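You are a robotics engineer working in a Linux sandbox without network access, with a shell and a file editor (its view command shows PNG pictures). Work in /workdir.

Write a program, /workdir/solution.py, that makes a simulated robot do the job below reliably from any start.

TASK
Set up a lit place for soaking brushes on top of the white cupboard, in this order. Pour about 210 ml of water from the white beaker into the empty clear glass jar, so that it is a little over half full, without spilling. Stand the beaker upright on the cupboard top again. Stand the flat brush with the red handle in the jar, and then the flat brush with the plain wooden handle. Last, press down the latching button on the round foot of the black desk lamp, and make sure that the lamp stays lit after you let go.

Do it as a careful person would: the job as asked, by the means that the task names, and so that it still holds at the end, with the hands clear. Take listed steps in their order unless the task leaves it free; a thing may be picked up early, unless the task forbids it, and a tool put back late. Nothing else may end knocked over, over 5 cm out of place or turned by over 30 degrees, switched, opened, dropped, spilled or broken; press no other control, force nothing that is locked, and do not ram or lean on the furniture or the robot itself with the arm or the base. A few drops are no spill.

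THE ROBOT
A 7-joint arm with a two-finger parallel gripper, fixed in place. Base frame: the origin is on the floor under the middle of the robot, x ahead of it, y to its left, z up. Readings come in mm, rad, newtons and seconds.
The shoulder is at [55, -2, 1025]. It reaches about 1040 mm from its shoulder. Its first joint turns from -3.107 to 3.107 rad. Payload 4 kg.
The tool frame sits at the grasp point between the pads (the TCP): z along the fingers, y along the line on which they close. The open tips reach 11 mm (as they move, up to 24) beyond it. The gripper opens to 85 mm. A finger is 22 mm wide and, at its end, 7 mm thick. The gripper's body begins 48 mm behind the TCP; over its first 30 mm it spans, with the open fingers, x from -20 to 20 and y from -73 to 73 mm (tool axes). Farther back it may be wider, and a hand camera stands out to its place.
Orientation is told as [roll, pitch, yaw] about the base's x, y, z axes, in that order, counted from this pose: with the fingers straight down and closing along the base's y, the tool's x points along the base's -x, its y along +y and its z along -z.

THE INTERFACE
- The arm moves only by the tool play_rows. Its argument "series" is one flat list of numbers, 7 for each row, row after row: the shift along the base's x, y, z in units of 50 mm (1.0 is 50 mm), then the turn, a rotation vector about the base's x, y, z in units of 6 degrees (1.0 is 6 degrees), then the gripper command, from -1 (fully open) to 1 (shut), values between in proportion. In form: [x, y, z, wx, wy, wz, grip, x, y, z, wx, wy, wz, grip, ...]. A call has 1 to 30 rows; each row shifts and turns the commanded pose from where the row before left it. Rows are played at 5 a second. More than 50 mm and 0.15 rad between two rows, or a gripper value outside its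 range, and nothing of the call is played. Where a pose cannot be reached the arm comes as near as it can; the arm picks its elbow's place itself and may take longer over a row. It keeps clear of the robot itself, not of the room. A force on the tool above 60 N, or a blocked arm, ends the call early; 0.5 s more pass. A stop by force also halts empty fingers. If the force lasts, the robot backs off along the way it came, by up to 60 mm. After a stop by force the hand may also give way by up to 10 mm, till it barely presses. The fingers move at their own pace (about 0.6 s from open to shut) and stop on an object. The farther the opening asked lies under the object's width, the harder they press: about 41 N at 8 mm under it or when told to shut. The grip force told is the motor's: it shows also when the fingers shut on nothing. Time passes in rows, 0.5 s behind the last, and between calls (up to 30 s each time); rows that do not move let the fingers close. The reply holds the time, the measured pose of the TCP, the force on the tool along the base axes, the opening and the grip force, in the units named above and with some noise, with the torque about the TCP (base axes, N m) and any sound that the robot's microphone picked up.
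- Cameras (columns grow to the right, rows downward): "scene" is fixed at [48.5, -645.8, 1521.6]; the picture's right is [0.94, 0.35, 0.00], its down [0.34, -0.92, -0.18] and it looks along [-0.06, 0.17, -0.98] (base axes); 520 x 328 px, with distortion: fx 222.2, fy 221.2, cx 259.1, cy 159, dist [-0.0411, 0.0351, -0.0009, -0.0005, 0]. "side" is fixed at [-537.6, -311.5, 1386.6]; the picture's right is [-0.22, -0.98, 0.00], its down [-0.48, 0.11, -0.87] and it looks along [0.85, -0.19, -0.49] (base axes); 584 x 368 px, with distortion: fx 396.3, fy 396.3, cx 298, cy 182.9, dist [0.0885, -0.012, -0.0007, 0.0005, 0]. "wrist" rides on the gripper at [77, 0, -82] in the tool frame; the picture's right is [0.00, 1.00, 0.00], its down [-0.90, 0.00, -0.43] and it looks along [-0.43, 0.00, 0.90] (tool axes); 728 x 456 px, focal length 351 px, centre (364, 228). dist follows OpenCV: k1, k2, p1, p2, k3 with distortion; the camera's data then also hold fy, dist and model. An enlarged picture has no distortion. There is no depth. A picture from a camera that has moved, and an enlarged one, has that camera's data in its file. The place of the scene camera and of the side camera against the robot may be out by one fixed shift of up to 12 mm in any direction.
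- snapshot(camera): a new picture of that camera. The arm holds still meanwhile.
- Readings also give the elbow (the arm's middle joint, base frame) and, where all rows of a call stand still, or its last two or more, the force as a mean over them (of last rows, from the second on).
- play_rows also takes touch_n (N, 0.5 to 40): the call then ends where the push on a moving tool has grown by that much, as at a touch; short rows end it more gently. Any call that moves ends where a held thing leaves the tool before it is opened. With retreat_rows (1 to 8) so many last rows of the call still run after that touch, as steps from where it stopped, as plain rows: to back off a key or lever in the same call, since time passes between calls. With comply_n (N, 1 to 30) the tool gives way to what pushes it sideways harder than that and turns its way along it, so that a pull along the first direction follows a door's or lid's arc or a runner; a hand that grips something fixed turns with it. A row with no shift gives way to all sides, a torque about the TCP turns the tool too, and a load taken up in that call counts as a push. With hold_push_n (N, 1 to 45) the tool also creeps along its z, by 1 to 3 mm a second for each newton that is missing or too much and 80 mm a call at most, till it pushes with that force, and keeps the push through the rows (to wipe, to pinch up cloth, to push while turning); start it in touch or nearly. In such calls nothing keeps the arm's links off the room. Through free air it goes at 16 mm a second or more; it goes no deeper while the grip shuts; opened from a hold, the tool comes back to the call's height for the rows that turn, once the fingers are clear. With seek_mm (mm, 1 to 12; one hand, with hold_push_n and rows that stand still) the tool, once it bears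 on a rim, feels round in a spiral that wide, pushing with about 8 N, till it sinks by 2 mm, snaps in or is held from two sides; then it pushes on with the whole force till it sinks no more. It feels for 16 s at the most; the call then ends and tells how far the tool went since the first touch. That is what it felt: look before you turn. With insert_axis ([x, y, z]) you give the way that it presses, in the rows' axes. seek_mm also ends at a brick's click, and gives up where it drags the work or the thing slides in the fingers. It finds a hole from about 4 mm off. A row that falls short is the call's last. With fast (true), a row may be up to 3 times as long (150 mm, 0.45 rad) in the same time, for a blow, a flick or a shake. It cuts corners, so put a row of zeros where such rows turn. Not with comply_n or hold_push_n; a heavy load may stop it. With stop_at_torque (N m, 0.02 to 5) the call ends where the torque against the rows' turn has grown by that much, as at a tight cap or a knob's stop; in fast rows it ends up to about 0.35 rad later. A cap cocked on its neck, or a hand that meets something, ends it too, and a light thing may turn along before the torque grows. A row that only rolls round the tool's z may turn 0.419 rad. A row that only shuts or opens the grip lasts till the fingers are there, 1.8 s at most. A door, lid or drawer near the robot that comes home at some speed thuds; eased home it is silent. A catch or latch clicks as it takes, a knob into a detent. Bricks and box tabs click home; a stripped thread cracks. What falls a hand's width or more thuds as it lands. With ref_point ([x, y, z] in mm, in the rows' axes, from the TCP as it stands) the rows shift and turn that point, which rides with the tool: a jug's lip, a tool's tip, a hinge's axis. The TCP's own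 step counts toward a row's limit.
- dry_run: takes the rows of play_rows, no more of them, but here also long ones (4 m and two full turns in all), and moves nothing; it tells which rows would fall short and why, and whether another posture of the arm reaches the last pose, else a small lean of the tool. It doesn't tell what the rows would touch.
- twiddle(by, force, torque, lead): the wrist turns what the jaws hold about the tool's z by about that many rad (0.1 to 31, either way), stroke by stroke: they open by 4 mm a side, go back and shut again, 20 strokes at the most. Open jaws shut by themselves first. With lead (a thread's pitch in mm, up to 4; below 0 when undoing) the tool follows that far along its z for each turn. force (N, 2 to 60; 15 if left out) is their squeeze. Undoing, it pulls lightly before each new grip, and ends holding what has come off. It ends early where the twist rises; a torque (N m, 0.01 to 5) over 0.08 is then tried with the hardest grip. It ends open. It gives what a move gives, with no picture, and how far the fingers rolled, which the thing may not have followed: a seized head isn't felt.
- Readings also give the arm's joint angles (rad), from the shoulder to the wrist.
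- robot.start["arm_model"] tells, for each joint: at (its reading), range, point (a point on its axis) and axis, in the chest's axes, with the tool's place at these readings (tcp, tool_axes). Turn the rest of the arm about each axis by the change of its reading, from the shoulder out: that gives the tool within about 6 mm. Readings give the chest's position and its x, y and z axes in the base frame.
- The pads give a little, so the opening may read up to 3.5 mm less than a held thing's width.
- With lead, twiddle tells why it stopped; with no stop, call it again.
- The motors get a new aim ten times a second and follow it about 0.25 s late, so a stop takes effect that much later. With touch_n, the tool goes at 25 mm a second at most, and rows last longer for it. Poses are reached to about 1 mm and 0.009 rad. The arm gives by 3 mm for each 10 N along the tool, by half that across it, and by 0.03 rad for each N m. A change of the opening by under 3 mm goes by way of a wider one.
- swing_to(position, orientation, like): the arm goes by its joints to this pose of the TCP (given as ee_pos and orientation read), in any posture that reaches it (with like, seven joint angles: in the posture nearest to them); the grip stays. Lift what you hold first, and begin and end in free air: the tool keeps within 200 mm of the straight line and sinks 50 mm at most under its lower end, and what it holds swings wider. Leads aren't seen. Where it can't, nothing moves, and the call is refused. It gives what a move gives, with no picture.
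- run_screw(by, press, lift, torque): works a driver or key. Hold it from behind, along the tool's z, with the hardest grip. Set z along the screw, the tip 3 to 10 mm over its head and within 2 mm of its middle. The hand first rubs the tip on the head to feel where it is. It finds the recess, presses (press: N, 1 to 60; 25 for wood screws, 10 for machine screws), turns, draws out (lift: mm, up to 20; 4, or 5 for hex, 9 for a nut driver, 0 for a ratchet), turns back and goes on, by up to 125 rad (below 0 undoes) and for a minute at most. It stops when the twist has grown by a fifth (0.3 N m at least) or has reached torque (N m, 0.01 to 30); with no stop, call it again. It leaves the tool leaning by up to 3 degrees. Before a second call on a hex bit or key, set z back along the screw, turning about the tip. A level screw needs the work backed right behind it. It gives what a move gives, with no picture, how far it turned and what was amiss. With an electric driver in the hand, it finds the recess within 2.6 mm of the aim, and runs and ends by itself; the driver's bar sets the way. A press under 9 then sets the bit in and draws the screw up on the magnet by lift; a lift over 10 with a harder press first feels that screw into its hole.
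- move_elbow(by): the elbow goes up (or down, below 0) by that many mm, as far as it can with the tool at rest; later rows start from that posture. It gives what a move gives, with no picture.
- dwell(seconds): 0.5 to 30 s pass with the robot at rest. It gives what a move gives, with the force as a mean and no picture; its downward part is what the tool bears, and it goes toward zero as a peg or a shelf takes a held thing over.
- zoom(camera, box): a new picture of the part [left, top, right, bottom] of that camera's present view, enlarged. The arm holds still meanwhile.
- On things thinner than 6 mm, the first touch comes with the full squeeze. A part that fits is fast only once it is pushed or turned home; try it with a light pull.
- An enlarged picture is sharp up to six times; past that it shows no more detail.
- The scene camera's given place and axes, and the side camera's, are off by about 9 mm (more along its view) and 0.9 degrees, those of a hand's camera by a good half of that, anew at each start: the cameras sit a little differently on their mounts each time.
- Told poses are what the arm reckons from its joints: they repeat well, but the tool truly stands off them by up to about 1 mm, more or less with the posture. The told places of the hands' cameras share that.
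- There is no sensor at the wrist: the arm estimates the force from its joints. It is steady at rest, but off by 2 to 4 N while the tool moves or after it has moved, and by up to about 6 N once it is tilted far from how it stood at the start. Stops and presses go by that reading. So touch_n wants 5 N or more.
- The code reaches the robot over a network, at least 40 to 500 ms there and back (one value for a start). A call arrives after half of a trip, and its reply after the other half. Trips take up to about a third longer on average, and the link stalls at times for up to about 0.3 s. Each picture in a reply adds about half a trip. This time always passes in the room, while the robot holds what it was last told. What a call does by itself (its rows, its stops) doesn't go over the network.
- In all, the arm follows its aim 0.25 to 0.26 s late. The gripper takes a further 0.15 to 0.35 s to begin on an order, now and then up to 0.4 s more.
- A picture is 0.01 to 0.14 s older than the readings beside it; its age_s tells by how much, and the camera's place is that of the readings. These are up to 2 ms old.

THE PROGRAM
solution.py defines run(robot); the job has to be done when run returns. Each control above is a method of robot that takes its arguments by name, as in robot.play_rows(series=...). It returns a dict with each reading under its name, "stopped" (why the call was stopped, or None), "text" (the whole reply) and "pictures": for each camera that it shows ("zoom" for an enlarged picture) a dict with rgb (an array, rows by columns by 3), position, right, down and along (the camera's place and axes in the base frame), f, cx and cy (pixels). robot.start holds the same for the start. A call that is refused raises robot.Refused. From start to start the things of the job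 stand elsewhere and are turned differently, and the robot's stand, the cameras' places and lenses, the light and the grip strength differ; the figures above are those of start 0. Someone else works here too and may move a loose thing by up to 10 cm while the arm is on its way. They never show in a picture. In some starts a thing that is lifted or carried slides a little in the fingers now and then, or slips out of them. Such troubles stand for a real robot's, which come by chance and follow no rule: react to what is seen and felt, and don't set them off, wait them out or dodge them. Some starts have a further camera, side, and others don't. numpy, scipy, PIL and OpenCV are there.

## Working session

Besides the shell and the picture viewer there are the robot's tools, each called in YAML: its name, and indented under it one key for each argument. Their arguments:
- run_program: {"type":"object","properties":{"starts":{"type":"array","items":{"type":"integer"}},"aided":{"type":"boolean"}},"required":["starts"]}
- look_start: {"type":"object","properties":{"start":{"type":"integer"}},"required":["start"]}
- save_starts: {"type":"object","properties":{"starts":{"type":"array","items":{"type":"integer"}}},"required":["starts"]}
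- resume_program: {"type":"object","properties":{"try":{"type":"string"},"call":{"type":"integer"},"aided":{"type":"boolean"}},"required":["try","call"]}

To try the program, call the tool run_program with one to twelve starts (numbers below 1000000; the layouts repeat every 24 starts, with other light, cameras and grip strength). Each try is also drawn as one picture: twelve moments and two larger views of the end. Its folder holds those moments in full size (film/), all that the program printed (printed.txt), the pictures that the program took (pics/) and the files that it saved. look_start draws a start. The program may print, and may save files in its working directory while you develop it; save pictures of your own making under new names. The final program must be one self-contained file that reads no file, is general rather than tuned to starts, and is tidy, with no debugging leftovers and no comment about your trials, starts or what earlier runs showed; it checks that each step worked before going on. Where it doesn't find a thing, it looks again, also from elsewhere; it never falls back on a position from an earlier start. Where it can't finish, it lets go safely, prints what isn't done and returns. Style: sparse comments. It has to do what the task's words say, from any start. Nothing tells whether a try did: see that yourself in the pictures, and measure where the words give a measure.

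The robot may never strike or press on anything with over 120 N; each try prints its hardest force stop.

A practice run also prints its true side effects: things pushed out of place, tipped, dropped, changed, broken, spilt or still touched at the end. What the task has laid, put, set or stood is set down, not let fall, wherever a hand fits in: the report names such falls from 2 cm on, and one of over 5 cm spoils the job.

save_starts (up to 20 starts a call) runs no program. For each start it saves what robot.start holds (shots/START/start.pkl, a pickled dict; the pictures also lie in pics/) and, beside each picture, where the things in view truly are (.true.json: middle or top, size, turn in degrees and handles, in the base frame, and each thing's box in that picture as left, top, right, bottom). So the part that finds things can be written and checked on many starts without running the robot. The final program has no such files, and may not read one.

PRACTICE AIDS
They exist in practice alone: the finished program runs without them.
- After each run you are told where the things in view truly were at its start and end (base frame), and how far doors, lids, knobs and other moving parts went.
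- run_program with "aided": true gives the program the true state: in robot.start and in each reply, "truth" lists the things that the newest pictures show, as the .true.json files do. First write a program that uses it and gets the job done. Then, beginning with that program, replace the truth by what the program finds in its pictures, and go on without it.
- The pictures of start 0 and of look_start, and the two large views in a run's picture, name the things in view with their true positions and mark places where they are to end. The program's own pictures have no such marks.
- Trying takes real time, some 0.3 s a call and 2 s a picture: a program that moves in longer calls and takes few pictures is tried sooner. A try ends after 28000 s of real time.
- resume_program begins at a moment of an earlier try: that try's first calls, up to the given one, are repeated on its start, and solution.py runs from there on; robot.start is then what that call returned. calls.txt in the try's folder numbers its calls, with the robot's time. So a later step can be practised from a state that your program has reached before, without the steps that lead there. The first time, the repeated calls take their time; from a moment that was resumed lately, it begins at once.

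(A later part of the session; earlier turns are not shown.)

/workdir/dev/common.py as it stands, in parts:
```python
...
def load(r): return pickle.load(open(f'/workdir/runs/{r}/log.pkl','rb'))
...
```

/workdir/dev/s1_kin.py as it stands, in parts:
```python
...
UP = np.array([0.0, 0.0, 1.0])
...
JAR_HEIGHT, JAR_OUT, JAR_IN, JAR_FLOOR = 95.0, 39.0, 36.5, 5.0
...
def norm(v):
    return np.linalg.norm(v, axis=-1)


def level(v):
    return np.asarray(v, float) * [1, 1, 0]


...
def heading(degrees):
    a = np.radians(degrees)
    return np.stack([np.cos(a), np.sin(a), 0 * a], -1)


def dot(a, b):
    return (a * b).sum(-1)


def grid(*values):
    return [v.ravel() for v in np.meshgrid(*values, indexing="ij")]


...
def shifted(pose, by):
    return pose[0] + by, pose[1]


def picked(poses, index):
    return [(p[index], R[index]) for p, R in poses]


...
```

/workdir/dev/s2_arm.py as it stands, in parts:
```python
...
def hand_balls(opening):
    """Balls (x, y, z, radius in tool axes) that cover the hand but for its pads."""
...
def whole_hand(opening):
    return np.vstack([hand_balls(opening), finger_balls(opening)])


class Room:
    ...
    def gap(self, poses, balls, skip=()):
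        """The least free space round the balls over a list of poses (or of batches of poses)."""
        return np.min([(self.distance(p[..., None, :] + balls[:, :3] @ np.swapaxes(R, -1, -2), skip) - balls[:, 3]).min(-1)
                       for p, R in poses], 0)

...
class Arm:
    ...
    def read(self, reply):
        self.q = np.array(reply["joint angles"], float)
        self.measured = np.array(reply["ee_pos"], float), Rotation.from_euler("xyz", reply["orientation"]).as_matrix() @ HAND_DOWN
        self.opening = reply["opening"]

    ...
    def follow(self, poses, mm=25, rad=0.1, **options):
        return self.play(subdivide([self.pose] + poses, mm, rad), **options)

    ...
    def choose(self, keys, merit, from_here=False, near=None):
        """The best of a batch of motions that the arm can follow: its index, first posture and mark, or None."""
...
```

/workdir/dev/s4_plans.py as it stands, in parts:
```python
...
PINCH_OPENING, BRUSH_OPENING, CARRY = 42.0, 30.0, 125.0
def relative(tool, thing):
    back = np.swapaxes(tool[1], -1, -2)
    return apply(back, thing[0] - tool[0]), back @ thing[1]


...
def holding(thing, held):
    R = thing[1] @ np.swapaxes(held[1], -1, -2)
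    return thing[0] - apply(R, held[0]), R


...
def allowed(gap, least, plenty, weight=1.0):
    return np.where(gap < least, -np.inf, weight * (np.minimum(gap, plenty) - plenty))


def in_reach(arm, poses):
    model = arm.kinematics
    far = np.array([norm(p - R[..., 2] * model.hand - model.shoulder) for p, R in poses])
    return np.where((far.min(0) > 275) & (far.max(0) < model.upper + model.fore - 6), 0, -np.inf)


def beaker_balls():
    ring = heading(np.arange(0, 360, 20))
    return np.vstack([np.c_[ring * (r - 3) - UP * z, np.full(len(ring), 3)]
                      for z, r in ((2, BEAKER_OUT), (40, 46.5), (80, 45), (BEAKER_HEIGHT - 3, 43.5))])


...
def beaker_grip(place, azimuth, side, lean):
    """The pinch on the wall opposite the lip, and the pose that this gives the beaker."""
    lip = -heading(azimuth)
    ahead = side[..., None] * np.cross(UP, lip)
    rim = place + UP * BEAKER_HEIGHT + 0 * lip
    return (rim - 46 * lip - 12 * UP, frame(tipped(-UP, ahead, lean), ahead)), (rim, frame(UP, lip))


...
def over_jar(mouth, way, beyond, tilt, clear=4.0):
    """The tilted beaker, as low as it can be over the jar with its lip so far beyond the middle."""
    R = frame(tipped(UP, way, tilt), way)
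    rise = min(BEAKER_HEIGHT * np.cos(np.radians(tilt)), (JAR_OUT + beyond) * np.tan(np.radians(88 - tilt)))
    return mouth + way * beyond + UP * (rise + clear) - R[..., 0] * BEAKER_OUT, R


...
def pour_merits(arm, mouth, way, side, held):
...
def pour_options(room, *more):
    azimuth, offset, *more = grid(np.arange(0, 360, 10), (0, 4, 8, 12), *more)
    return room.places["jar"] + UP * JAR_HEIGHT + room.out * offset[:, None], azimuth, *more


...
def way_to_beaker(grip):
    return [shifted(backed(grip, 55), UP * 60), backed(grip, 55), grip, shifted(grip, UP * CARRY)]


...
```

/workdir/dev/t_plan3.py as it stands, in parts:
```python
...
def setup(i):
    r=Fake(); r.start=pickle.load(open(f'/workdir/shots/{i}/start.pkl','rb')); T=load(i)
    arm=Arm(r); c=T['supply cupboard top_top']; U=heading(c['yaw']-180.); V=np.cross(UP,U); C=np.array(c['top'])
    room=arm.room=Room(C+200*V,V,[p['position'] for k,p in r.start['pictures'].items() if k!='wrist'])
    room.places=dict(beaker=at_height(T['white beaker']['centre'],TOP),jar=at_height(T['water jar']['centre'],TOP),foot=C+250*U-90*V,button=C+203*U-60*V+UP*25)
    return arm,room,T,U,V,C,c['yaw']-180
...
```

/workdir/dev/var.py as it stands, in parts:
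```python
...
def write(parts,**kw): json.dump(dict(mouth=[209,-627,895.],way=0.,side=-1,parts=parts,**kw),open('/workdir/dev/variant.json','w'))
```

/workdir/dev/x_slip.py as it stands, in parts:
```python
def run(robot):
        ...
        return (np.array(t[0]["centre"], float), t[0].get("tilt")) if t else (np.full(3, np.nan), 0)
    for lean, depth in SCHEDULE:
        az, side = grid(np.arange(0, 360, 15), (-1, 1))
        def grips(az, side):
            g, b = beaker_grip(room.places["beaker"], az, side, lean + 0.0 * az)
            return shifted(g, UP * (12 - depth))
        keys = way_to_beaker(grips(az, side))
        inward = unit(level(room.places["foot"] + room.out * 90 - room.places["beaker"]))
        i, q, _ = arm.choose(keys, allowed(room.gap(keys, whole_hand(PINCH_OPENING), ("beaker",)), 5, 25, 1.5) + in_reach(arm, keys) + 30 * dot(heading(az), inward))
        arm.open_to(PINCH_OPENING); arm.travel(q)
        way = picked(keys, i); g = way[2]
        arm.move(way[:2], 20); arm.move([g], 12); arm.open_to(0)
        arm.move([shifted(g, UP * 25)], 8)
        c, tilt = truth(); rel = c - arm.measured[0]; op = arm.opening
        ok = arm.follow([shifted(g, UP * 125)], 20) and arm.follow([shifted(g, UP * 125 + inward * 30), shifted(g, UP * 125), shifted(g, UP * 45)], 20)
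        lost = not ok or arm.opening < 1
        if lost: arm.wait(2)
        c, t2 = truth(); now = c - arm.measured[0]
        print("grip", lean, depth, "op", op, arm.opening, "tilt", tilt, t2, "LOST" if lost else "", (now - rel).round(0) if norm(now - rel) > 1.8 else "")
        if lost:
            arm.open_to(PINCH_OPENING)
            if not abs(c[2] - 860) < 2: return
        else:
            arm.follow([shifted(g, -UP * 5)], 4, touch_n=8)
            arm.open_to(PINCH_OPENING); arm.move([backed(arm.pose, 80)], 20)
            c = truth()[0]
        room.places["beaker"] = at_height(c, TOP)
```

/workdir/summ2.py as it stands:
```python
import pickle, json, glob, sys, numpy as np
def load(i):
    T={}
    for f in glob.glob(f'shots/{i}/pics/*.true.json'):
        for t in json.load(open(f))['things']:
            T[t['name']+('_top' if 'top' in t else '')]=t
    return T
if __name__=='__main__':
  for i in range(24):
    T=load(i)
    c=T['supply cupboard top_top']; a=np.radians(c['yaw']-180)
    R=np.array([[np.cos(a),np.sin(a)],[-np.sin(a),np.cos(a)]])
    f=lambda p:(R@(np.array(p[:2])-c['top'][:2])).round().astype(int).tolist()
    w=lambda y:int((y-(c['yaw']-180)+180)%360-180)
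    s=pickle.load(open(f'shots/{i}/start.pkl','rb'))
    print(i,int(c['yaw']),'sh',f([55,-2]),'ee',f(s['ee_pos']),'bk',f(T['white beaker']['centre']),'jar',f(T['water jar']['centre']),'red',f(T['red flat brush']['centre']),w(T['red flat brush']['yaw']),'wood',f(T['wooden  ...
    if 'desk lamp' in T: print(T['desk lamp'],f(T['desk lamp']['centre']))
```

run_program:
  starts: [128,113,126,133,136,123]
  aided: true

```text
start 128: the program ran to its end; ended at 253 s after 182 calls; force stops 0; side effects: none; picture: runs/024_start128/film.png
truly, at the start (base frame, mm): white beaker middle [62.0, -482.0, 860.0], turned 166.0 degrees; water jar middle [209.0, -627.0, 847.0], turned -168.0 degrees; supply cupboard top top [400.0, -498.0, 800.0], turned 180.0 degrees; red flat brush middle [466.0, -482.0, 805.0], turned -71.0 degrees; water jar top [209.0, -627.0, 805.0], turned -168.0 degrees; wooden paste brush middle [349.0, -590.0, 805.0], turned -80.0 degrees; desk lamp switch middle [603.0, -558.0, 822.0], slid to -0.0 (shut 0.0, open 2.0)
truly, at the end (base frame, mm): white beaker middle [110.0, -484.0, 860.0], turned 167.0 degrees; water jar middle [209.0, -627.0, 847.0], turned -168.0 degrees; supply cupboard top top [400.0, -498.0, 800.0], turned 180.0 degrees; red flat brush middle [466.0, -482.0, 805.0], turned -71.0 degrees; water jar top [209.0, -627.0, 805.0], turned -168.0 degrees; wooden paste brush middle [349.0, -590.0, 805.0], turned -80.0 degrees; desk lamp switch middle [603.0, -558.0, 822.0], slid to -0.0 (shut 0.0, open 2.0); paint rag middle [275.0, -434.0, 801.0], its own corners [[171.0, -332.0, 801.0], [170.0, -527.0, 801.0], [366.0, -529.0, 801.0], [368.0, -335.0, 802.0]], 100% lying open
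truly, parts that move: desk lamp switch slides from 0 (shut) to 2 (open) mm: -0 at the start, -0 to -0 on the way, -0 at the end; right supply cupboard door turns from 0 (shut) to 108 (open) degrees: 0 at the start, 0 to 0 on the way, 0 at the end
grip 0 36 op 4.5 4.5 tilt 4 4  
grip 0 24 op 4.9 3.8 tilt 4 4  [-1. -1. -2.]
grip 0 36 op 3.8 3.5 tilt 3 4  [ 0. -1. -3.]
grip 0 24 op 3.5 3.5 tilt 4 4  [-0. -0. -8.]
grip 0 36 op 3.5 3.5 tilt 4 4  
grip 0 24 op 3.5 3.5 tilt 4 4  
grip 0 36 op 3.5 3.5 tilt 4 4  
grip 0 24 op 3.5 3.5 tilt 4 4  
grip 0 36 op 3.8 3.8 tilt 4 4  
grip 0 24 op 3.5 3.5 tilt 4 4  
grip 0 36 op 3.5 3.5 tilt 4 4  
grip 0 24 op 3.5 3.5 tilt 4 4

start 113: the program ran to its end; ended at 267 s after 181 calls; force stops 0; side effects: something was spilt; picture: runs/024_start113/film.png
truly, at the start (base frame, mm): white beaker middle [407.0, -493.0, 860.0], turned 171.0 degrees; water jar middle [594.0, -476.0, 847.0], turned 11.0 degrees; supply cupboard top top [600.0, -246.0, 800.0], turned -135.0 degrees; red flat brush middle [682.0, -211.0, 805.0], turned -28.0 degrees; water jar top [594.0, -476.0, 805.0], turned 11.0 degrees; wooden paste brush middle [612.0, -294.0, 805.0], turned 141.0 degrees; desk lamp switch middle [786.0, -144.0, 822.0], slid to -0.0 (shut 0.0, open 2.0)
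truly, at the end (base frame, mm): white beaker middle [493.0, -412.0, 861.0], turned 175.0 degrees; water jar middle [594.0, -476.0, 847.0], turned 11.0 degrees; supply cupboard top top [600.0, -246.0, 800.0], turned -135.0 degrees; red flat brush middle [682.0, -211.0, 805.0], turned -28.0 degrees; water jar top [594.0, -476.0, 805.0], turned 11.0 degrees; wooden paste brush middle [612.0, -294.0, 805.0], turned 141.0 degrees; paint rag middle [467.0, -288.0, 801.0], its own corners [[321.0, -288.0, 801.0], [455.0, -426.0, 801.0], [598.0, -291.0, 801.0], [464.0, -153.0, 802.0]], 100% lying open; desk lamp middle [768.0, -60.0, 1028.0], turned -135.0 degrees
truly, parts that move: desk lamp switch slides from 0 (shut) to 2 (open) mm: -0 at the start, -0 to -0 on the way, -0 at the end; right supply cupboard door turns from 0 (shut) to 108 (open) degrees: 0 at the start, 0 to 0 on the way, 0 at the end
grip 0 36 op 5.3 5.3 tilt 4 4  
grip 0 24 op 14.0 5.3 tilt 2 4  [ 0.  1. -2.]
grip 0 36 op 4.8 4.8 tilt 4 4  
grip 0 24 op 4.8 4.8 tilt 4 4  
grip 0 36 op 4.8 4.8 tilt 4 4  
grip 0 24 op 4.8 4.8 tilt 4 4  
grip 0 36 op 4.8 3.9 tilt 4 4  [-0.  1. -2.]
grip 0 24 op 3.7 0.0 tilt 3 1 LOST [  48.   54. -122.]
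grip 0 36 op 5.3 5.3 tilt 4 4  
grip 0 24 op 5.5 5.5 tilt 3 4  
grip 0 36 op 5.5 5.5 tilt 4 4  
grip 0 24 op 5.5 5.5 tilt 4 4

start 126: the program ran to its end; ended at 303 s after 180 calls; force stops 0; side effects: spilled 8 ml or g; something was spilt; picture: runs/024_start126/film.png
truly, at the start (base frame, mm): white beaker middle [392.0, -418.0, 860.0], turned -11.0 degrees; water jar middle [538.0, -529.0, 847.0], turned 51.0 degrees; supply cupboard top top [635.0, -210.0, 800.0], turned -135.0 degrees; red flat brush middle [608.0, -85.0, 805.0], turned -45.0 degrees; water jar top [538.0, -529.0, 805.0], turned 51.0 degrees; wooden paste brush middle [578.0, -125.0, 805.0], turned 137.0 degrees; desk lamp switch middle [821.0, -109.0, 822.0], slid to -0.0 (shut 0.0, open 2.0); paint rag middle [502.0, -254.0, 801.0], its own corners [[356.0, -255.0, 801.0], [493.0, -393.0, 801.0], [634.0, -256.0, 802.0], [498.0, -118.0, 802.0]], 100% lying open
truly, at the end (base frame, mm): white beaker middle [476.0, -346.0, 861.0], turned -45.0 degrees; water jar middle [538.0, -529.0, 847.0], turned 51.0 degrees; supply cupboard top top [635.0, -210.0, 800.0], turned -135.0 degrees; red flat brush middle [608.0, -85.0, 805.0], turned -45.0 degrees; water jar top [538.0, -529.0, 805.0], turned 51.0 degrees; wooden paste brush middle [578.0, -125.0, 805.0], turned 137.0 degrees; paint rag middle [508.0, -248.0, 801.0], its own corners [[362.0, -258.0, 801.0], [506.0, -387.0, 801.0], [639.0, -243.0, 802.0], [496.0, -112.0, 802.0]], 100% lying open; desk lamp middle [803.0, -25.0, 1028.0], turned -135.0 degrees
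truly, parts that move: desk lamp switch slides from 0 (shut) to 2 (open) mm: -0 at the start, -0 to -0 on the way, -0 at the end; right supply cupboard door turns from 0 (shut) to 108 (open) degrees: 0 at the start, 0 to 0 on the way, 0 at the end
grip 0 36 op 4.0 4.0 tilt 4 0  [ -3.  -2. -48.]
grip 0 24 op 4.4 4.4 tilt 4 3  
grip 0 36 op 4.8 4.8 tilt 4 4  
grip 0 24 op 4.8 4.8 tilt 4 4  
grip 0 36 op 4.8 4.8 tilt 4 4  
grip 0 24 op 4.8 0.0 tilt 4 0 LOST [  41.   46. -123.]
grip 0 36 op 4.0 3.5 tilt 4 4  [ 0. -0. -4.]
grip 0 24 op 3.5 3.5 tilt 4 4  
grip 0 36 op 3.5 3.5 tilt 4 4  
grip 0 24 op 3.5 3.5 tilt 4 4  
grip 0 36 op 3.5 3.5 tilt 4 4  
grip 0 24 op 3.5 3.5 tilt 4 4

start 133: the program ran to its end; ended at 286 s after 184 calls; force stops 0; side effects: none; picture: runs/024_start133/film.png
truly, at the start (base frame, mm): white beaker middle [192.0, -228.0, 860.0], turned -79.0 degrees; water jar middle [324.0, -392.0, 847.0], turned -79.0 degrees; supply cupboard top top [529.0, -104.0, 800.0], turned -135.0 degrees; red flat brush middle [561.0, -6.0, 805.0], turned 145.0 degrees; water jar top [324.0, -392.0, 805.0], turned -79.0 degrees; wooden paste brush middle [595.0, -233.0, 805.0], turned -124.0 degrees; desk lamp switch middle [715.0, -3.0, 822.0], slid to -0.0 (shut 0.0, open 2.0)
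truly, at the end (base frame, mm): white beaker middle [227.0, -218.0, 860.0], turned -92.0 degrees; water jar middle [324.0, -392.0, 847.0], turned -79.0 degrees; supply cupboard top top [529.0, -104.0, 800.0], turned -135.0 degrees; red flat brush middle [561.0, -6.0, 805.0], turned 145.0 degrees; water jar top [324.0, -392.0, 805.0], turned -79.0 degrees; wooden paste brush middle [595.0, -233.0, 805.0], turned -124.0 degrees; desk lamp switch middle [715.0, -3.0, 822.0], slid to -0.0 (shut 0.0, open 2.0); paint rag middle [396.0, -148.0, 801.0], its own corners [[250.0, -149.0, 801.0], [387.0, -287.0, 801.0], [528.0, -150.0, 802.0], [391.0, -12.0, 802.0]], 100% lying open
truly, parts that move: desk lamp switch slides from 0 (shut) to 2 (open) mm: -0 at the start, -0 to -0 on the way, -0 at the end; right supply cupboard door turns from 0 (shut) to 108 (open) degrees: 0 at the start, 0 to 0 on the way, 0 at the end
grip 0 36 op 4.9 4.9 tilt 4 3  
grip 0 24 op 5.2 5.2 tilt 4 4  
grip 0 36 op 5.2 5.2 tilt 4 3  
grip 0 24 op 5.2 5.2 tilt 4 4  
grip 0 36 op 5.2 5.2 tilt 4 4  
grip 0 24 op 5.6 5.6 tilt 4 3  
grip 0 36 op 5.6 5.6 tilt 4 4  
grip 0 24 op 5.6 5.6 tilt 3 3  
grip 0 36 op 5.6 5.6 tilt 4 3  
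grip 0 24 op 5.6 5.6 tilt 4 3  
grip 0 36 op 5.6 5.2 tilt 4 4  [ 0.  0. -6.]
grip 0 24 op 5.2 5.2 tilt 4 3

start 136: the program ran to its end; ended at 300 s after 180 calls; force stops 0; side effects: none; picture: runs/024_start136/film.png
truly, at the start (base frame, mm): white beaker middle [258.0, -269.0, 860.0], turned -3.0 degrees; water jar middle [407.0, -479.0, 847.0], turned 123.0 degrees; supply cupboard top top [564.0, -140.0, 800.0], turned -135.0 degrees; red flat brush middle [588.0, -54.0, 805.0], turned 116.0 degrees; wooden paste brush middle [553.0, -350.0, 805.0], turned -168.0 degrees; desk lamp switch middle [750.0, -38.0, 822.0], slid to -0.0 (shut 0.0, open 2.0); paint rag middle [431.0, -183.0, 801.0], its own corners [[285.0, -184.0, 801.0], [422.0, -323.0, 801.0], [563.0, -186.0, 802.0], [427.0, -47.0, 802.0]], 100% lying open
truly, at the end (base frame, mm): white beaker middle [353.0, -231.0, 861.0], turned -8.0 degrees; water jar middle [407.0, -479.0, 847.0], turned 123.0 degrees; supply cupboard top top [564.0, -140.0, 800.0], turned -135.0 degrees; red flat brush middle [588.0, -54.0, 805.0], turned 116.0 degrees; wooden paste brush middle [553.0, -350.0, 805.0], turned -168.0 degrees; desk lamp switch middle [750.0, -38.0, 822.0], slid to -0.0 (shut 0.0, open 2.0); paint rag middle [434.0, -182.0, 801.0], its own corners [[288.0, -182.0, 801.0], [423.0, -322.0, 801.0], [566.0, -186.0, 802.0], [431.0, -46.0, 802.0]], 100% lying open; desk lamp middle [732.0, 46.0, 1028.0], turned -135.0 degrees
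truly, parts that move: desk lamp switch slides from 0 (shut) to 2 (open) mm: -0 at the start, -0 to -0 on the way, -0 at the end; right supply cupboard door turns from 0 (shut) to 108 (open) degrees: 0 at the start, 0 to 0 on the way, 0 at the end
grip 0 36 op 4.7 4.7 tilt 4 4  
grip 0 24 op 4.7 4.7 tilt 3 3  
grip 0 36 op 3.9 3.9 tilt 4 4  
grip 0 24 op 12.5 3.5 tilt 2 3  [ 2.  1. -1.]
grip 0 36 op 3.9 3.5 tilt 4 4  [ 0.  0. -4.]
grip 0 24 op 3.5 0.0 tilt 4 1 LOST [  43.   20. -122.]
grip 0 36 op 5.1 5.1 tilt 3 3  
grip 0 24 op 5.1 3.9 tilt 4 3  
grip 0 36 op 4.7 4.7 tilt 2 3  
grip 0 24 op 4.3 4.3 tilt 4 4  
grip 0 36 op 4.3 4.3 tilt 4 4  
grip 0 24 op 4.3 3.5 tilt 4 4

start 123: the program ran to its end; ended at 262 s after 179 calls; force stops 0; side effects: none; picture: runs/024_start123/film.png
truly, at the start (base frame, mm): white beaker middle [383.0, -505.0, 860.0], turned 106.0 degrees; water jar middle [578.0, -457.0, 847.0], turned 2.0 degrees; supply cupboard top top [600.0, -246.0, 800.0], turned -135.0 degrees; red flat brush middle [573.0, -120.0, 805.0], turned -45.0 degrees; water jar top [578.0, -457.0, 805.0], turned 2.0 degrees; wooden paste brush middle [613.0, -290.0, 805.0], turned 127.0 degrees; desk lamp switch middle [786.0, -144.0, 822.0], slid to -0.0 (shut 0.0, open 2.0)
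truly, at the end (base frame, mm): white beaker middle [457.0, -443.0, 861.0], turned 110.0 degrees; water jar middle [578.0, -457.0, 847.0], turned 2.0 degrees; supply cupboard top top [600.0, -246.0, 800.0], turned -135.0 degrees; red flat brush middle [573.0, -120.0, 805.0], turned -45.0 degrees; water jar top [578.0, -457.0, 805.0], turned 2.0 degrees; wooden paste brush middle [613.0, -290.0, 805.0], turned 127.0 degrees; paint rag middle [467.0, -289.0, 801.0], its own corners [[320.0, -291.0, 801.0], [458.0, -428.0, 800.0], [598.0, -292.0, 802.0], [462.0, -153.0, 802.0]], 100% lying open
truly, parts that move: desk lamp switch slides from 0 (shut) to 2 (open) mm: -0 at the start, -0 to -0 on the way, -0 at the end; right supply cupboard door turns from 0 (shut) to 108 (open) degrees: 0 at the start, 0 to 0 on the way, 0 at the end
grip 0 36 op 4.3 4.3 tilt 4 4  
grip 0 24 op 4.3 0.0 tilt 4 0 LOST [  35.   37. -124.]
grip 0 36 op 5.5 5.5 tilt 4 4  
grip 0 24 op 5.2 5.2 tilt 4 4  
grip 0 36 op 5.2 5.2 tilt 4 3  
grip 0 24 op 4.9 4.9 tilt 4 4  
grip 0 36 op 4.9 4.9 tilt 4 4  
grip 0 24 op 4.9 4.9 tilt 4 4  
grip 0 36 op 4.9 4.9 tilt 4 4  
grip 0 24 op 4.9 4.9 tilt 4 4  
grip 0 36 op 4.9 4.9 tilt 4 4  
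grip 0 24 op 4.1 4.1 tilt 4 4
```

```bash
cd /workdir/dev; mkdir -p bak1; cp s?_*.py bak1/; cat t_plan3.py; ls; nproc
```

```text
import sys,pickle,time
sys.path.insert(0,'/workdir')
exec(''.join(open('/workdir/dev/'+f).read() for f in ('s1_kin.py','s2_arm.py','s3_see.py','s4_plans.py')))
import os; os.chdir('/workdir')
from summ2 import load
class Fake:
    class Refused(Exception): pass
def setup(i):
    r=Fake(); r.start=pickle.load(open(f'/workdir/shots/{i}/start.pkl','rb')); T=load(i)
    arm=Arm(r); c=T['supply cupboard top_top']; U=heading(c['yaw']-180.); V=np.cross(UP,U); C=np.array(c['top'])
    room=arm.room=Room(C+200*V,V,[p['position'] for k,p in r.start['pictures'].items() if k!='wrist'])
    room.places=dict(beaker=at_height(T['white beaker']['centre'],TOP),jar=at_height(T['water jar']['centre'],TOP),foot=C+250*U-90*V,button=C+203*U-60*V+UP*25)
    return arm,room,T,U,V,C,c['yaw']-180
np.set_printoptions(precision=2,suppress=True,linewidth=200)
if __name__=='__main__':
 for i in map(int,sys.argv[1:]) if sys.argv[1:] else range(24):
    arm,room,T,U,V,C,y0=setup(i); out=[]
    w=lambda v:int((np.degrees(np.arctan2(v[1],v[0]))-y0+180)%360-180)
    uv=lambda p:(int((p-C)@U),int((p-C)@V))
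    arm.q=np.array([-.8,.1,0,1.7,0,1.,0])
    B={wd:lying_brush(at_height(T[name]['centre'],TOP),heading(T[name]['yaw'])) for name,wd in (('red flat brush',24),('wooden paste brush',30))}
    for wd in (24,30):
        t=time.time(); br=B[wd]; others=[B[30]] if wd==24 else []
        f=plan_brush(arm,br,others,wd)
        if not f:
            r=plan_relay(arm,br,others,wd)
            if not r: out.append('NO RELAY'); continue
            out.append(f'relay {np.array(r[0])}')
            br=r[2]; f=plan_brush(arm,br,others,wd)
        held=relative(brush_grip(br,*f[0]),br)
        g=plan_standing(arm,held,wd)
        out.append(f'{np.array(f[0])} {int(f[-1])} az{w(heading(g[0][0]))} {np.array(g[0][1:])} {int(g[2])} {time.time()-t:.1f}s')
        if wd==30:
            b=standing_brush(room.places['jar'],*g[0],wd); balls=brush_balls(30); P=(b[0]+balls[:,:3]@b[1].T)+UP*np.arange(0,125,6)[:,None,None]; tip,end=room.standing[0]
            out.append('gap %.1f'%(np.minimum(segment_distance(P,tip,end)-6,segment_distance(P,tip,tip+.26*(end-tip))-12)-balls[:,3]).min())
        b=standing_brush(room.places['jar'],g[0][0],np.array(33.),6,0,wd); room.standing+=[(b[0],b[0]+b[1][:,2]*200)]
    print(i,' | '.join(out),flush=True)
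aid.py
bak1
base.py
build.sh
common.py
kin0.py
m1.py
mounts.pkl
ortho.py
p1.py
p2.py
p3.py
p4.py
p5.py
pourtest.py
pv.py
s1_kin.py
s2_arm.py
s3_see.py
s4_plans.old
s4_plans.py
s5_job.py
show.py
t_brush.py
t_brush2.py
t_brush3.py
t_brush4.py
t_btn.py
t_chk.py
t_front.py
t_gap.py
t_hand.py
t_held.py
t_held2.py
t_ik.py
t_inhand.py
t_kin.py
t_mask.py
t_ortho.py
t_over.py
t_plan.py
t_plan2.py
t_plan3.py
t_ready.py
t_ring.py
t_show.py
t_water.py
trace.py
var.py
variant.json
x_lift.py
x_slip.py
2
```

```bash
cd /workdir/dev; cat > t_plan4.py <<'EOF'
import sys
src = open('/workdir/dev/t_plan3.py').read().split("if __name__")[0]
exec(src)
for lean in map(float, sys.argv[1:]):
  def plan(arm):
    room = arm.room
    mouth, pour_azimuth, side, ln = pour_options(room, (-1, 1), (lean,))
    def bg(az, side, ln):
        g, b = beaker_grip(room.places["beaker"], az, side, ln); return shifted(g, -UP * (26 if lean < 20 else 0)), b
    held = relative(*bg(pour_azimuth + 180, side, ln))
    pour_keys, pour_merit = pour_merits(arm, mouth, heading(pour_azimuth), side, held)
    best_offset = pour_merit.reshape(36, 4, 2).max(1, keepdims=True).repeat(4, 1).ravel()
    index, swing = grid(np.flatnonzero(np.isfinite(pour_merit) & (pour_merit == best_offset)), (0, -30, 30, -60, 60, -100, 100))
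    options = pour_azimuth[index] + 180 + swing, side[index], ln[index]
    keys = way_to_beaker(bg(*options)[0])
    merit = (pour_merit[index] + allowed(room.gap(keys, whole_hand(PINCH_OPENING), ("beaker",)), 5, 25, 1.5)
             + in_reach(arm, keys) - 0.04 * np.abs(swing))
    found = arm.choose(keys + picked(pour_keys, index), merit)
    return found and (pour_azimuth[index][found[0]], swing[found[0]], side[index][found[0]], norm(level(mouth[index][found[0]]-room.places['jar'])), merit[found[0]], found[2], found[1])
  print('lean', lean)
  for i in range(24):
    arm,room,T,U,V,C,y0=setup(i)
    uv=lambda p:(int((p-C)@U),int((p-C)@V))
    arm.q=np.array([-1.2,.2,0,1.7,0,1.,0])
    f = plan(arm)
    print(i, 'bk', uv(room.places['beaker']), 'jar', uv(room.places['jar']), 'sh', uv(arm.kinematics.shoulder), f and ('way %d swing %d side %d off %d merit %.0f mark %.0f' % (((f[0]-y0+180)%360-180,)+f[1:6]), f[6]), flush=True)
EOF
python3 t_plan4.py 0 30
```

```text
lean 0.0
0 bk (-321, 121) jar (-107, -143) sh (-295, 596) None
1 bk (-340, -124) jar (-208, -144) sh (-208, 561) None
2 bk (-344, -142) jar (-305, 72) sh (-345, 497) ('way -180 swing 60 side 1 off 0 merit -2 mark -9', array([-1.54,  0.75,  0.  ,  0.9 ,  0.  ,  1.49,  1.02]))
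3 bk (-336, -29) jar (-164, -133) sh (-212, 558) None
4 bk (-333, 47) jar (-255, -123) sh (-345, 496) None
5 bk (-337, 84) jar (-296, -98) sh (-162, 553) None
6 bk (-318, 24) jar (-294, -156) sh (-262, 552) None
7 bk (-352, 24) jar (-333, -108) sh (-212, 406) None
8 bk (-338, 16) jar (-191, -129) sh (-345, 499) None
9 bk (-347, -9) jar (-164, -111) sh (-208, 460) None
10 bk (-309, 106) jar (-287, -134) sh (-161, 459) None
11 bk (-317, 41) jar (-301, -111) sh (-290, 492) None
12 bk (-324, -100) jar (-175, -148) sh (-345, 496) None
13 bk (-325, 150) jar (-348, -58) sh (-262, 403) ('way 5 swing 30 side -1 off 0 merit -1 mark -12', array([-1.15,  0.04,  0.  ,  1.98,  0.  ,  1.11,  0.98]))
14 bk (-309, 143) jar (-351, -86) sh (-162, 502) ('way -5 swing 0 side -1 off 4 merit -31 mark -36', array([-1.29,  0.29,  0.  ,  1.68,  0.  ,  1.17,  0.42]))
15 bk (-323, -130) jar (-176, -109) sh (-212, 453) None
16 bk (-307, 125) jar (-350, -128) sh (-252, 452) None
17 bk (-311, -38) jar (-166, -158) sh (-207, 561) None
18 bk (-360, -123) jar (-243, -123) sh (-213, 454) None
19 bk (-351, 117) jar (-262, -143) sh (-291, 492) None
20 bk (-304, 103) jar (-170, -142) sh (-162, 406) None
21 bk (-353, 149) jar (-277, -97) sh (-261, 403) ('way -5 swing 60 side -1 off 12 merit -50 mark -58', array([-1.19,  0.08,  0.  ,  1.94, -0.  ,  1.12,  1.36]))
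22 bk (-351, 26) jar (-227, -108) sh (-212, 409) None
23 bk (-347, 12) jar (-280, -147) sh (-161, 501) None
lean 30.0
0 bk (-321, 121) jar (-107, -143) sh (-295, 596) ('way -180 swing -30 side 1 off 0 merit -24 mark -29', array([-1.29,  0.2 ,  0.  ,  1.88,  0.55,  0.76, -1.15]))
1 bk (-340, -124) jar (-208, -144) sh (-208, 561) ('way 5 swing 0 side -1 off 8 merit -35 mark -40', array([-1.16,  0.6 ,  0.  ,  1.26, -0.3 ,  0.83,  0.61]))
2 bk (-344, -142) jar (-305, 72) sh (-345, 497) ('way -40 swing 0 side -1 off 0 merit 0 mark -9', array([-1.08,  0.48,  0.5 ,  1.51,  0.18,  0.82, -0.88]))
3 bk (-336, -29) jar (-164, -133) sh (-212, 558) ('way 175 swing 0 side 1 off 0 merit -17 mark -22', array([-0.95,  0.32,  0.  ,  1.72, -0.07,  0.59,  0.13]))
4 bk (-333, 47) jar (-255, -123) sh (-345, 496) ('way -180 swing -30 side 1 off 0 merit -1 mark -7', array([-1.16,  0.17,  0.  ,  1.92,  0.59,  0.81, -1.29]))
5 bk (-337, 84) jar (-296, -98) sh (-162, 553) ('way -175 swing 0 side 1 off 0 merit 0 mark -6', array([-1.28,  0.12,  0.  ,  1.98, -0.47,  0.64,  0.9 ]))
6 bk (-318, 24) jar (-294, -156) sh (-262, 552) None
7 bk (-352, 24) jar (-333, -108) sh (-212, 406) ('way -175 swing 60 side 1 off 0 merit -2 mark -9', array([-1.62,  0.27,  0.  ,  1.78, -0.49,  1.34,  2.15]))
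8 bk (-338, 16) jar (-191, -129) sh (-345, 499) ('way 0 swing 30 side -1 off 0 merit -3 mark -9', array([-1.93,  0.23,  0.  ,  1.85, -0.57,  0.8 ,  1.23]))
9 bk (-347, -9) jar (-164, -111) sh (-208, 460) ('way 5 swing 0 side -1 off 0 merit 0 mark -6', array([-1.4 ,  0.18,  0.  ,  1.9 , -0.52,  0.71,  1.04]))
10 bk (-309, 106) jar (-287, -134) sh (-161, 459) ('way 175 swing 60 side 1 off 0 merit -20 mark -28', array([-1.71,  0.17,  0.  ,  1.92, -0.52,  1.27,  2.1 ]))
11 bk (-317, 41) jar (-301, -111) sh (-290, 492) ('way -180 swing -30 side 1 off 0 merit -1 mark -7', array([-1.26,  0.16,  0.  ,  1.93,  0.56,  0.76, -1.19]))
12 bk (-324, -100) jar (-175, -148) sh (-345, 496) ('way 0 swing -60 side -1 off 4 merit -34 mark -44', array([-0.95,  0.51,  0.5 ,  1.46,  0.29,  1.06, -1.37]))
13 bk (-325, 150) jar (-348, -58) sh (-262, 403) ('way 165 swing -100 side 1 off 0 merit -4 mark -18', array([-0.58,  0.25,  0.  ,  1.81,  0.42,  1.42, -2.34]))
14 bk (-309, 143) jar (-351, -86) sh (-162, 502) ('way 165 swing -60 side 1 off 0 merit -2 mark -9', array([-0.69,  0.21,  0.  ,  1.87,  0.6 ,  1.06, -1.71]))
15 bk (-323, -130) jar (-176, -109) sh (-212, 453) ('way -5 swing 0 side -1 off 0 merit 0 mark -4', array([-1.14,  0.35,  0.  ,  1.68, -0.23,  0.62,  0.42]))
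16 bk (-307, 125) jar (-350, -128) sh (-252, 452) ('way 175 swing -60 side 1 off 0 merit -12 mark -22', array([-0.36,  0.13,  0.  ,  1.97,  0.59,  1.11, -1.84]))
17 bk (-311, -38) jar (-166, -158) sh (-207, 561) None
18 bk (-360, -123) jar (-243, -123) sh (-213, 454) ('way 5 swing 0 side -1 off 0 merit -2 mark -9', array([-1.61,  0.46, -0.5 ,  1.57, -0.05,  0.7 ,  0.54]))
19 bk (-351, 117) jar (-262, -143) sh (-291, 492) ('way -180 swing -60 side 1 off 0 merit -25 mark -32', array([-1.23,  0.18,  0.  ,  1.9 ,  0.61,  1.04, -1.7 ]))
20 bk (-304, 103) jar (-170, -142) sh (-162, 406) ('way 5 swing 30 side -1 off 4 merit -31 mark -39', array([-1.8 ,  0.16,  0.  ,  1.93, -0.58,  1.15,  1.9 ]))
21 bk (-353, 149) jar (-277, -97) sh (-261, 403) ('way 5 swing 60 side -1 off 0 merit -2 mark -13', array([-1.69,  0.2 ,  0.  ,  1.88, -0.47,  1.34,  2.22]))
22 bk (-351, 26) jar (-227, -108) sh (-212, 409) ('way -5 swing 30 side -1 off 0 merit -1 mark -8', array([-1.63,  0.19,  0.  ,  1.9 , -0.61,  0.99,  1.61]))
23 bk (-347, 12) jar (-280, -147) sh (-161, 501) ('way 175 swing -30 side 1 off 11 merit -40 mark -46', array([-0.92,  0.23,  0.  ,  1.84,  0.4 ,  0.64, -0.75]))
```

```bash
cd /workdir/dev; cat > t_plan5.py <<'EOF'
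import sys
exec(open('/workdir/dev/t_plan3.py').read().split("if __name__")[0])
for lean, depth in ((0,38),(10,36),(15,32)):
  print('lean', lean)
  for i in range(24):
    arm,room,T,U,V,C,y0=setup(i)
    uv=lambda p:(int((p-C)@U),int((p-C)@V))
    arm.q=np.array([-1.2,.2,0,1.7,0,1.,0])
    az, off, side = grid(np.arange(0,360,2.5)+y0, (0,4,8,12), (-1,1))
    mouth = room.places["jar"] + UP * JAR_HEIGHT + room.out * off[:, None]; way = heading(az)
    g, b = beaker_grip(room.places["beaker"], az+180, side, lean+0*az); held = relative(shifted(g,-UP*(depth-12)), b)
    beakers = [over_jar(mouth, way, 8, 30., 20), over_jar(mouth, way, 8, 43.)] + [over_jar(mouth, way, 0, tilt) for tilt in (60.0, 76.0)]
    tools = [holding(b, held) for b in beakers]
    hg = room.gap(tools, hand_balls(5), ("beaker",)); bg = room.gap(beakers, beaker_balls(), ("beaker", "jar"))
    merit = allowed(hg, 5, 25, 1.5) + in_reach(arm, tools) + allowed(bg, 3, 10, 3) - 1.6*off
    f = arm.choose(tools, merit)
    k = merit.argmax()
    print(i, 'jar', uv(room.places['jar']), 'best geo %.0f way %.0f' % (merit[k], (az[k]-y0+180)%360-180), 'n', np.isfinite(merit).sum(), f and ('way %d side %d off %d hg %.0f bg %.0f mark %.0f' % ((az[f[0]]-y0+180)%360-180, side[f[0]], off[f[0]], hg[f[0]], bg[f[0]], f[2]), f[1]), flush=True)
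EOF
python3 t_plan5.py; python3 - <<'EOF'
import pickle
s=pickle.load(open('/workdir/shots/0/start.pkl','rb')); print(s['arm_model']['range'])
EOF
```

```text
lean 0
0 jar (-107, -143) best geo -inf way 0 n 0 None
1 jar (-208, -144) best geo -inf way 0 n 0 None
2 jar (-305, 72) best geo 0 way 0 n 706 ('way 5 side -1 off 0 hg 47 bg 62 mark -2', array([-1.35,  0.37,  0.  ,  1.68,  0.55,  1.23, -0.37]))
3 jar (-164, -133) best geo -44 way 178 n 6 ('way 175 side -1 off 12 hg 7 bg 26 mark -60', array([-0.82,  1.02,  0.  ,  0.46,  2.62, -1.62, -0.09]))
4 jar (-255, -123) best geo -26 way 2 n 54 ('way 177 side -1 off 12 hg 19 bg 42 mark -37', array([-1.53,  0.78,  0.  ,  0.95,  2.61, -1.39,  0.01]))
5 jar (-296, -98) best geo 0 way 0 n 111 ('way 0 side 1 off 0 hg 31 bg 56 mark -7', array([-0.9 ,  0.96,  0.  ,  0.59, -2.62, -1.53,  0.11]))
6 jar (-294, -156) best geo -inf way 0 n 0 None
7 jar (-333, -108) best geo -5 way 2 n 104 ('way 2 side 1 off 4 hg 25 bg 49 mark -13', array([-0.91,  0.55,  0.  ,  1.39, -2.58, -1.17, -0.05]))
8 jar (-191, -129) best geo -36 way 178 n 26 ('way 177 side -1 off 12 hg 13 bg 36 mark -49', array([-1.43,  0.82,  0.  ,  0.88,  2.62, -1.37, -0.09]))
9 jar (-164, -111) best geo -10 way 2 n 96 ('way 177 side -1 off 4 hg 23 bg 46 mark -18', array([-0.82,  0.66,  0.  ,  1.18,  2.6 , -1.33,  0.13]))
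10 jar (-287, -134) best geo -45 way 2 n 8 ('way 2 side 1 off 12 hg 8 bg 31 mark -60', array([-0.9 ,  0.71,  0.  ,  1.1 , -2.6 , -1.29,  0.02]))
11 jar (-301, -111) best geo -8 way 2 n 96 ('way 2 side 1 off 4 hg 23 bg 46 mark -16', array([-1.49,  0.78,  0.  ,  0.97, -2.61, -1.44, -0.12]))
12 jar (-175, -148) best geo -inf way 0 n 0 None
13 jar (-348, -58) best geo 0 way 0 n 504 ('way 165 side 1 off 0 hg 27 bg 62 mark -2', array([-1.11,  0.46,  0.  ,  1.54, -0.56,  1.24,  0.28]))
14 jar (-351, -86) best geo 0 way 0 n 230 ('way 152 side -1 off 0 hg 33 bg 17 mark -6', array([-1.2 ,  0.81,  0.  ,  0.9 ,  2.61, -1.42,  0.01]))
15 jar (-176, -109) best geo -6 way 2 n 98 ('way 177 side -1 off 4 hg 25 bg 48 mark -13', array([-0.84,  0.66,  0.  ,  1.19,  2.6 , -1.34,  0.15]))
16 jar (-350, -128) best geo -35 way 2 n 30 ('way 2 side 1 off 12 hg 14 bg 37 mark -48', array([-0.84,  0.68,  0.  ,  1.14, -2.6 , -1.3 , -0.04]))
17 jar (-166, -158) best geo -inf way 0 n 0 None
18 jar (-243, -123) best geo -28 way 2 n 54 ('way 2 side 1 off 12 hg 19 bg 42 mark -38', array([-0.74,  0.67,  0.  ,  1.17, -2.6 , -1.34, -0.14]))
19 jar (-262, -143) best geo -inf way 0 n 0 None
20 jar (-170, -142) best geo -inf way 0 n 0 None
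21 jar (-277, -97) best geo 0 way 0 n 138 ('way 170 side -1 off 0 hg 29 bg 40 mark -6', array([-0.95,  0.52,  0.  ,  1.44,  2.58, -1.23,  0.19]))
22 jar (-227, -108) best geo -5 way 2 n 104 ('way 2 side 1 off 4 hg 25 bg 49 mark -13', array([-0.7 ,  0.54,  0.  ,  1.4 , -2.59, -1.27, -0.22]))
23 jar (-280, -147) best geo -inf way 0 n 0 None
lean 10
0 jar (-107, -143) best geo -inf way 0 n 0 None
1 jar (-208, -144) best geo -inf way 0 n 0 None
2 jar (-305, 72) best geo 0 way 0 n 695 ('way 0 side -1 off 0 hg 48 bg 62 mark -2', array([-1.32,  0.27,  0.  ,  1.83,  0.63,  1.08, -0.52]))
3 jar (-164, -133) best geo -inf way 0 n 0 None
4 jar (-255, -123) best geo -inf way 0 n 0 None
5 jar (-296, -98) best geo -18 way 0 n 157 ('way 0 side -1 off 0 hg 13 bg 56 mark -21', array([-0.92,  0.78,  0.  ,  0.96,  0.53,  1.18,  0.03]))
6 jar (-294, -156) best geo -inf way 0 n 0 None
7 jar (-333, -108) best geo -33 way 0 n 60 ('way 0 side -1 off 4 hg 7 bg 50 mark -36', array([-0.93,  0.44,  0.  ,  1.58,  0.61,  0.94, -0.13]))
8 jar (-191, -129) best geo -inf way 0 n 0 None
9 jar (-164, -111) best geo -38 way 0 n 26 ('way -180 side 1 off 8 hg 8 bg 51 mark -40', array([-0.82,  0.53,  0.  ,  1.42, -0.6 ,  1.09,  0.25]))
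10 jar (-287, -134) best geo -inf way 0 n 0 None
11 jar (-301, -111) best geo -37 way 0 n 30 ('way 0 side -1 off 8 hg 9 bg 52 mark -39', array([-1.48,  0.63,  0.  ,  1.24,  0.58,  1.18, -0.24]))
12 jar (-175, -148) best geo -inf way 0 n 0 None
13 jar (-348, -58) best geo 0 way 0 n 493 ('way 167 side 1 off 0 hg 47 bg 62 mark -2', array([-1.12,  0.35,  0.  ,  1.72, -0.63,  1.04,  0.39]))
14 jar (-351, -86) best geo -0 way 0 n 284 ('way 0 side -1 off 0 hg 25 bg 62 mark -3', array([-1.03,  0.65,  0.  ,  1.21,  0.54,  1.02,  0.07]))
15 jar (-176, -109) best geo -34 way -180 n 46 ('way -180 side 1 off 4 hg 6 bg 50 mark -37', array([-0.85,  0.54,  0.  ,  1.41, -0.6 ,  1.11,  0.26]))
16 jar (-350, -128) best geo -inf way 0 n 0 None
17 jar (-166, -158) best geo -inf way 0 n 0 None
18 jar (-243, -123) best geo -inf way 0 n 0 None
19 jar (-262, -143) best geo -inf way 0 n 0 None
20 jar (-170, -142) best geo -inf way 0 n 0 None
21 jar (-277, -97) best geo -16 way 0 n 212 ('way -180 side 1 off 0 hg 14 bg 58 mark -18', array([-0.97,  0.43,  0.  ,  1.6 , -0.61,  1.11,  0.42]))
22 jar (-227, -108) best geo -33 way 0 n 60 ('way -180 side 1 off 4 hg 7 bg 50 mark -35', array([-0.96,  0.44,  0.  ,  1.57, -0.61,  1.11,  0.41]))
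23 jar (-280, -147) best geo -inf way 0 n 0 None
lean 15
0 jar (-107, -143) best geo -inf way 0 n 0 None
1 jar (-208, -144) best geo -inf way 0 n 0 None
2 jar (-305, 72) best geo 0 way 0 n 680 ('way 0 side -1 off 0 hg 48 bg 62 mark -2', array([-1.3 ,  0.22,  0.  ,  1.91,  0.69,  0.99, -0.58]))
3 jar (-164, -133) best geo -inf way 0 n 0 None
4 jar (-255, -123) best geo -40 way 0 n 20 ('way 0 side -1 off 8 hg 7 bg 40 mark -43', array([-1.31,  0.64,  0.  ,  1.23,  0.61,  1.2 , -0.4 ]))
5 jar (-296, -98) best geo -4 way 0 n 167 ('way 0 side -1 off 0 hg 23 bg 56 mark -6', array([-0.92,  0.71,  0.  ,  1.1 ,  0.54,  1.03, -0.  ]))
6 jar (-294, -156) best geo -inf way 0 n 0 None
7 jar (-333, -108) best geo -18 way 0 n 140 ('way -180 side 1 off 0 hg 13 bg 46 mark -21', array([-1.19,  0.46,  0.  ,  1.54, -0.64,  1.16,  0.61]))
8 jar (-191, -129) best geo -inf way 0 n 0 None
9 jar (-164, -111) best geo -23 way 0 n 114 ('way -180 side 1 off 0 hg 10 bg 43 mark -25', array([-0.82,  0.49,  0.  ,  1.49, -0.64,  0.98,  0.28]))
10 jar (-287, -134) best geo -inf way 0 n 0 None
11 jar (-301, -111) best geo -22 way 0 n 120 ('way 0 side -1 off 0 hg 11 bg 44 mark -24', array([-1.48,  0.59,  0.  ,  1.32,  0.61,  1.07, -0.28]))
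12 jar (-175, -148) best geo -inf way 0 n 0 None
13 jar (-348, -58) best geo 0 way 0 n 463 ('way 175 side 1 off 0 hg 48 bg 62 mark -2', array([-1.15,  0.32,  0.  ,  1.77, -0.68,  1.03,  0.56]))
14 jar (-351, -86) best geo 0 way 0 n 247 ('way 160 side 1 off 0 hg 27 bg 31 mark -2', array([-1.21,  0.62,  0.  ,  1.26, -0.6 ,  1.08,  0.25]))
15 jar (-176, -109) best geo -19 way 0 n 130 ('way -180 side 1 off 0 hg 12 bg 46 mark -22', array([-0.85,  0.49,  0.  ,  1.5 , -0.64,  0.99,  0.31]))
16 jar (-350, -128) best geo -inf way 0 n 0 None
17 jar (-166, -158) best geo -inf way 0 n 0 None
18 jar (-243, -123) best geo -41 way 0 n 16 ('way -180 side 1 off 8 hg 6 bg 39 mark -44', array([-0.98,  0.52,  0.  ,  1.44, -0.64,  1.08,  0.41]))
19 jar (-262, -143) best geo -inf way 0 n 0 None
20 jar (-170, -142) best geo -inf way 0 n 0 None
21 jar (-277, -97) best geo -1 way 0 n 200 ('way -180 side 1 off 0 hg 24 bg 58 mark -4', array([-0.98,  0.37,  0.  ,  1.69, -0.67,  1.  ,  0.47]))
22 jar (-227, -108) best geo -18 way 0 n 140 ('way -180 side 1 off 0 hg 13 bg 46 mark -21', array([-0.97,  0.4 ,  0.  ,  1.65, -0.67,  1.01,  0.46]))
23 jar (-280, -147) best geo -inf way 0 n 0 None
[[-3.05433, 3.05433], [-2.19911, 2.19911], [-3.05433, 3.05433], [0.03491, 2.53073], [-3.05433, 3.05433], [-2.04204, 2.04204], [-3.05433, 3.05433]]
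```

```bash
cd /workdir/dev; python3 - <<'EOF'
s=open('x_slip.py').read()
s=s.replace('''and arm.follow([shifted(g, UP * 125 + inward * 30), shifted(g, UP * 125), shifted(g, UP * 45)], 20)''','''and arm.follow([shifted(g, UP * 125 + inward * 30), shifted(g, UP * 125)], 20)''')
s=s.replace('''            arm.follow([shifted(g, -UP * 5)], 4, touch_n=8)
''','''            arm.follow([shifted(g, UP * (10 + rel[2] - now[2]))], 20)
            arm.follow([shifted(g, -UP * 5)], 4, touch_n=8)
''')
s=s.replace('''        print("grip", lean, depth,''','''        if lost or norm(now - rel) > 1.8 or op > 7: print("grip", lean, depth,''')
s=s.replace('''30 * dot(heading(az), inward))''','''30 * dot(heading(az), inward) * (1 if norm(room.places["beaker"] - home) < 40 else -1))''').replace('''    for lean, depth in''','''    home = room.places["beaker"].copy()\n    for lean, depth in''')
open('x_slip.py','w').write(s)
EOF
(cat s1_kin.py s2_arm.py s3_see.py s4_plans.py s5_job.py x_slip.py; echo "SCHEDULE=[(0,41),(-10,38)]*9") > ../solution.py
```

```text
(no output)
```

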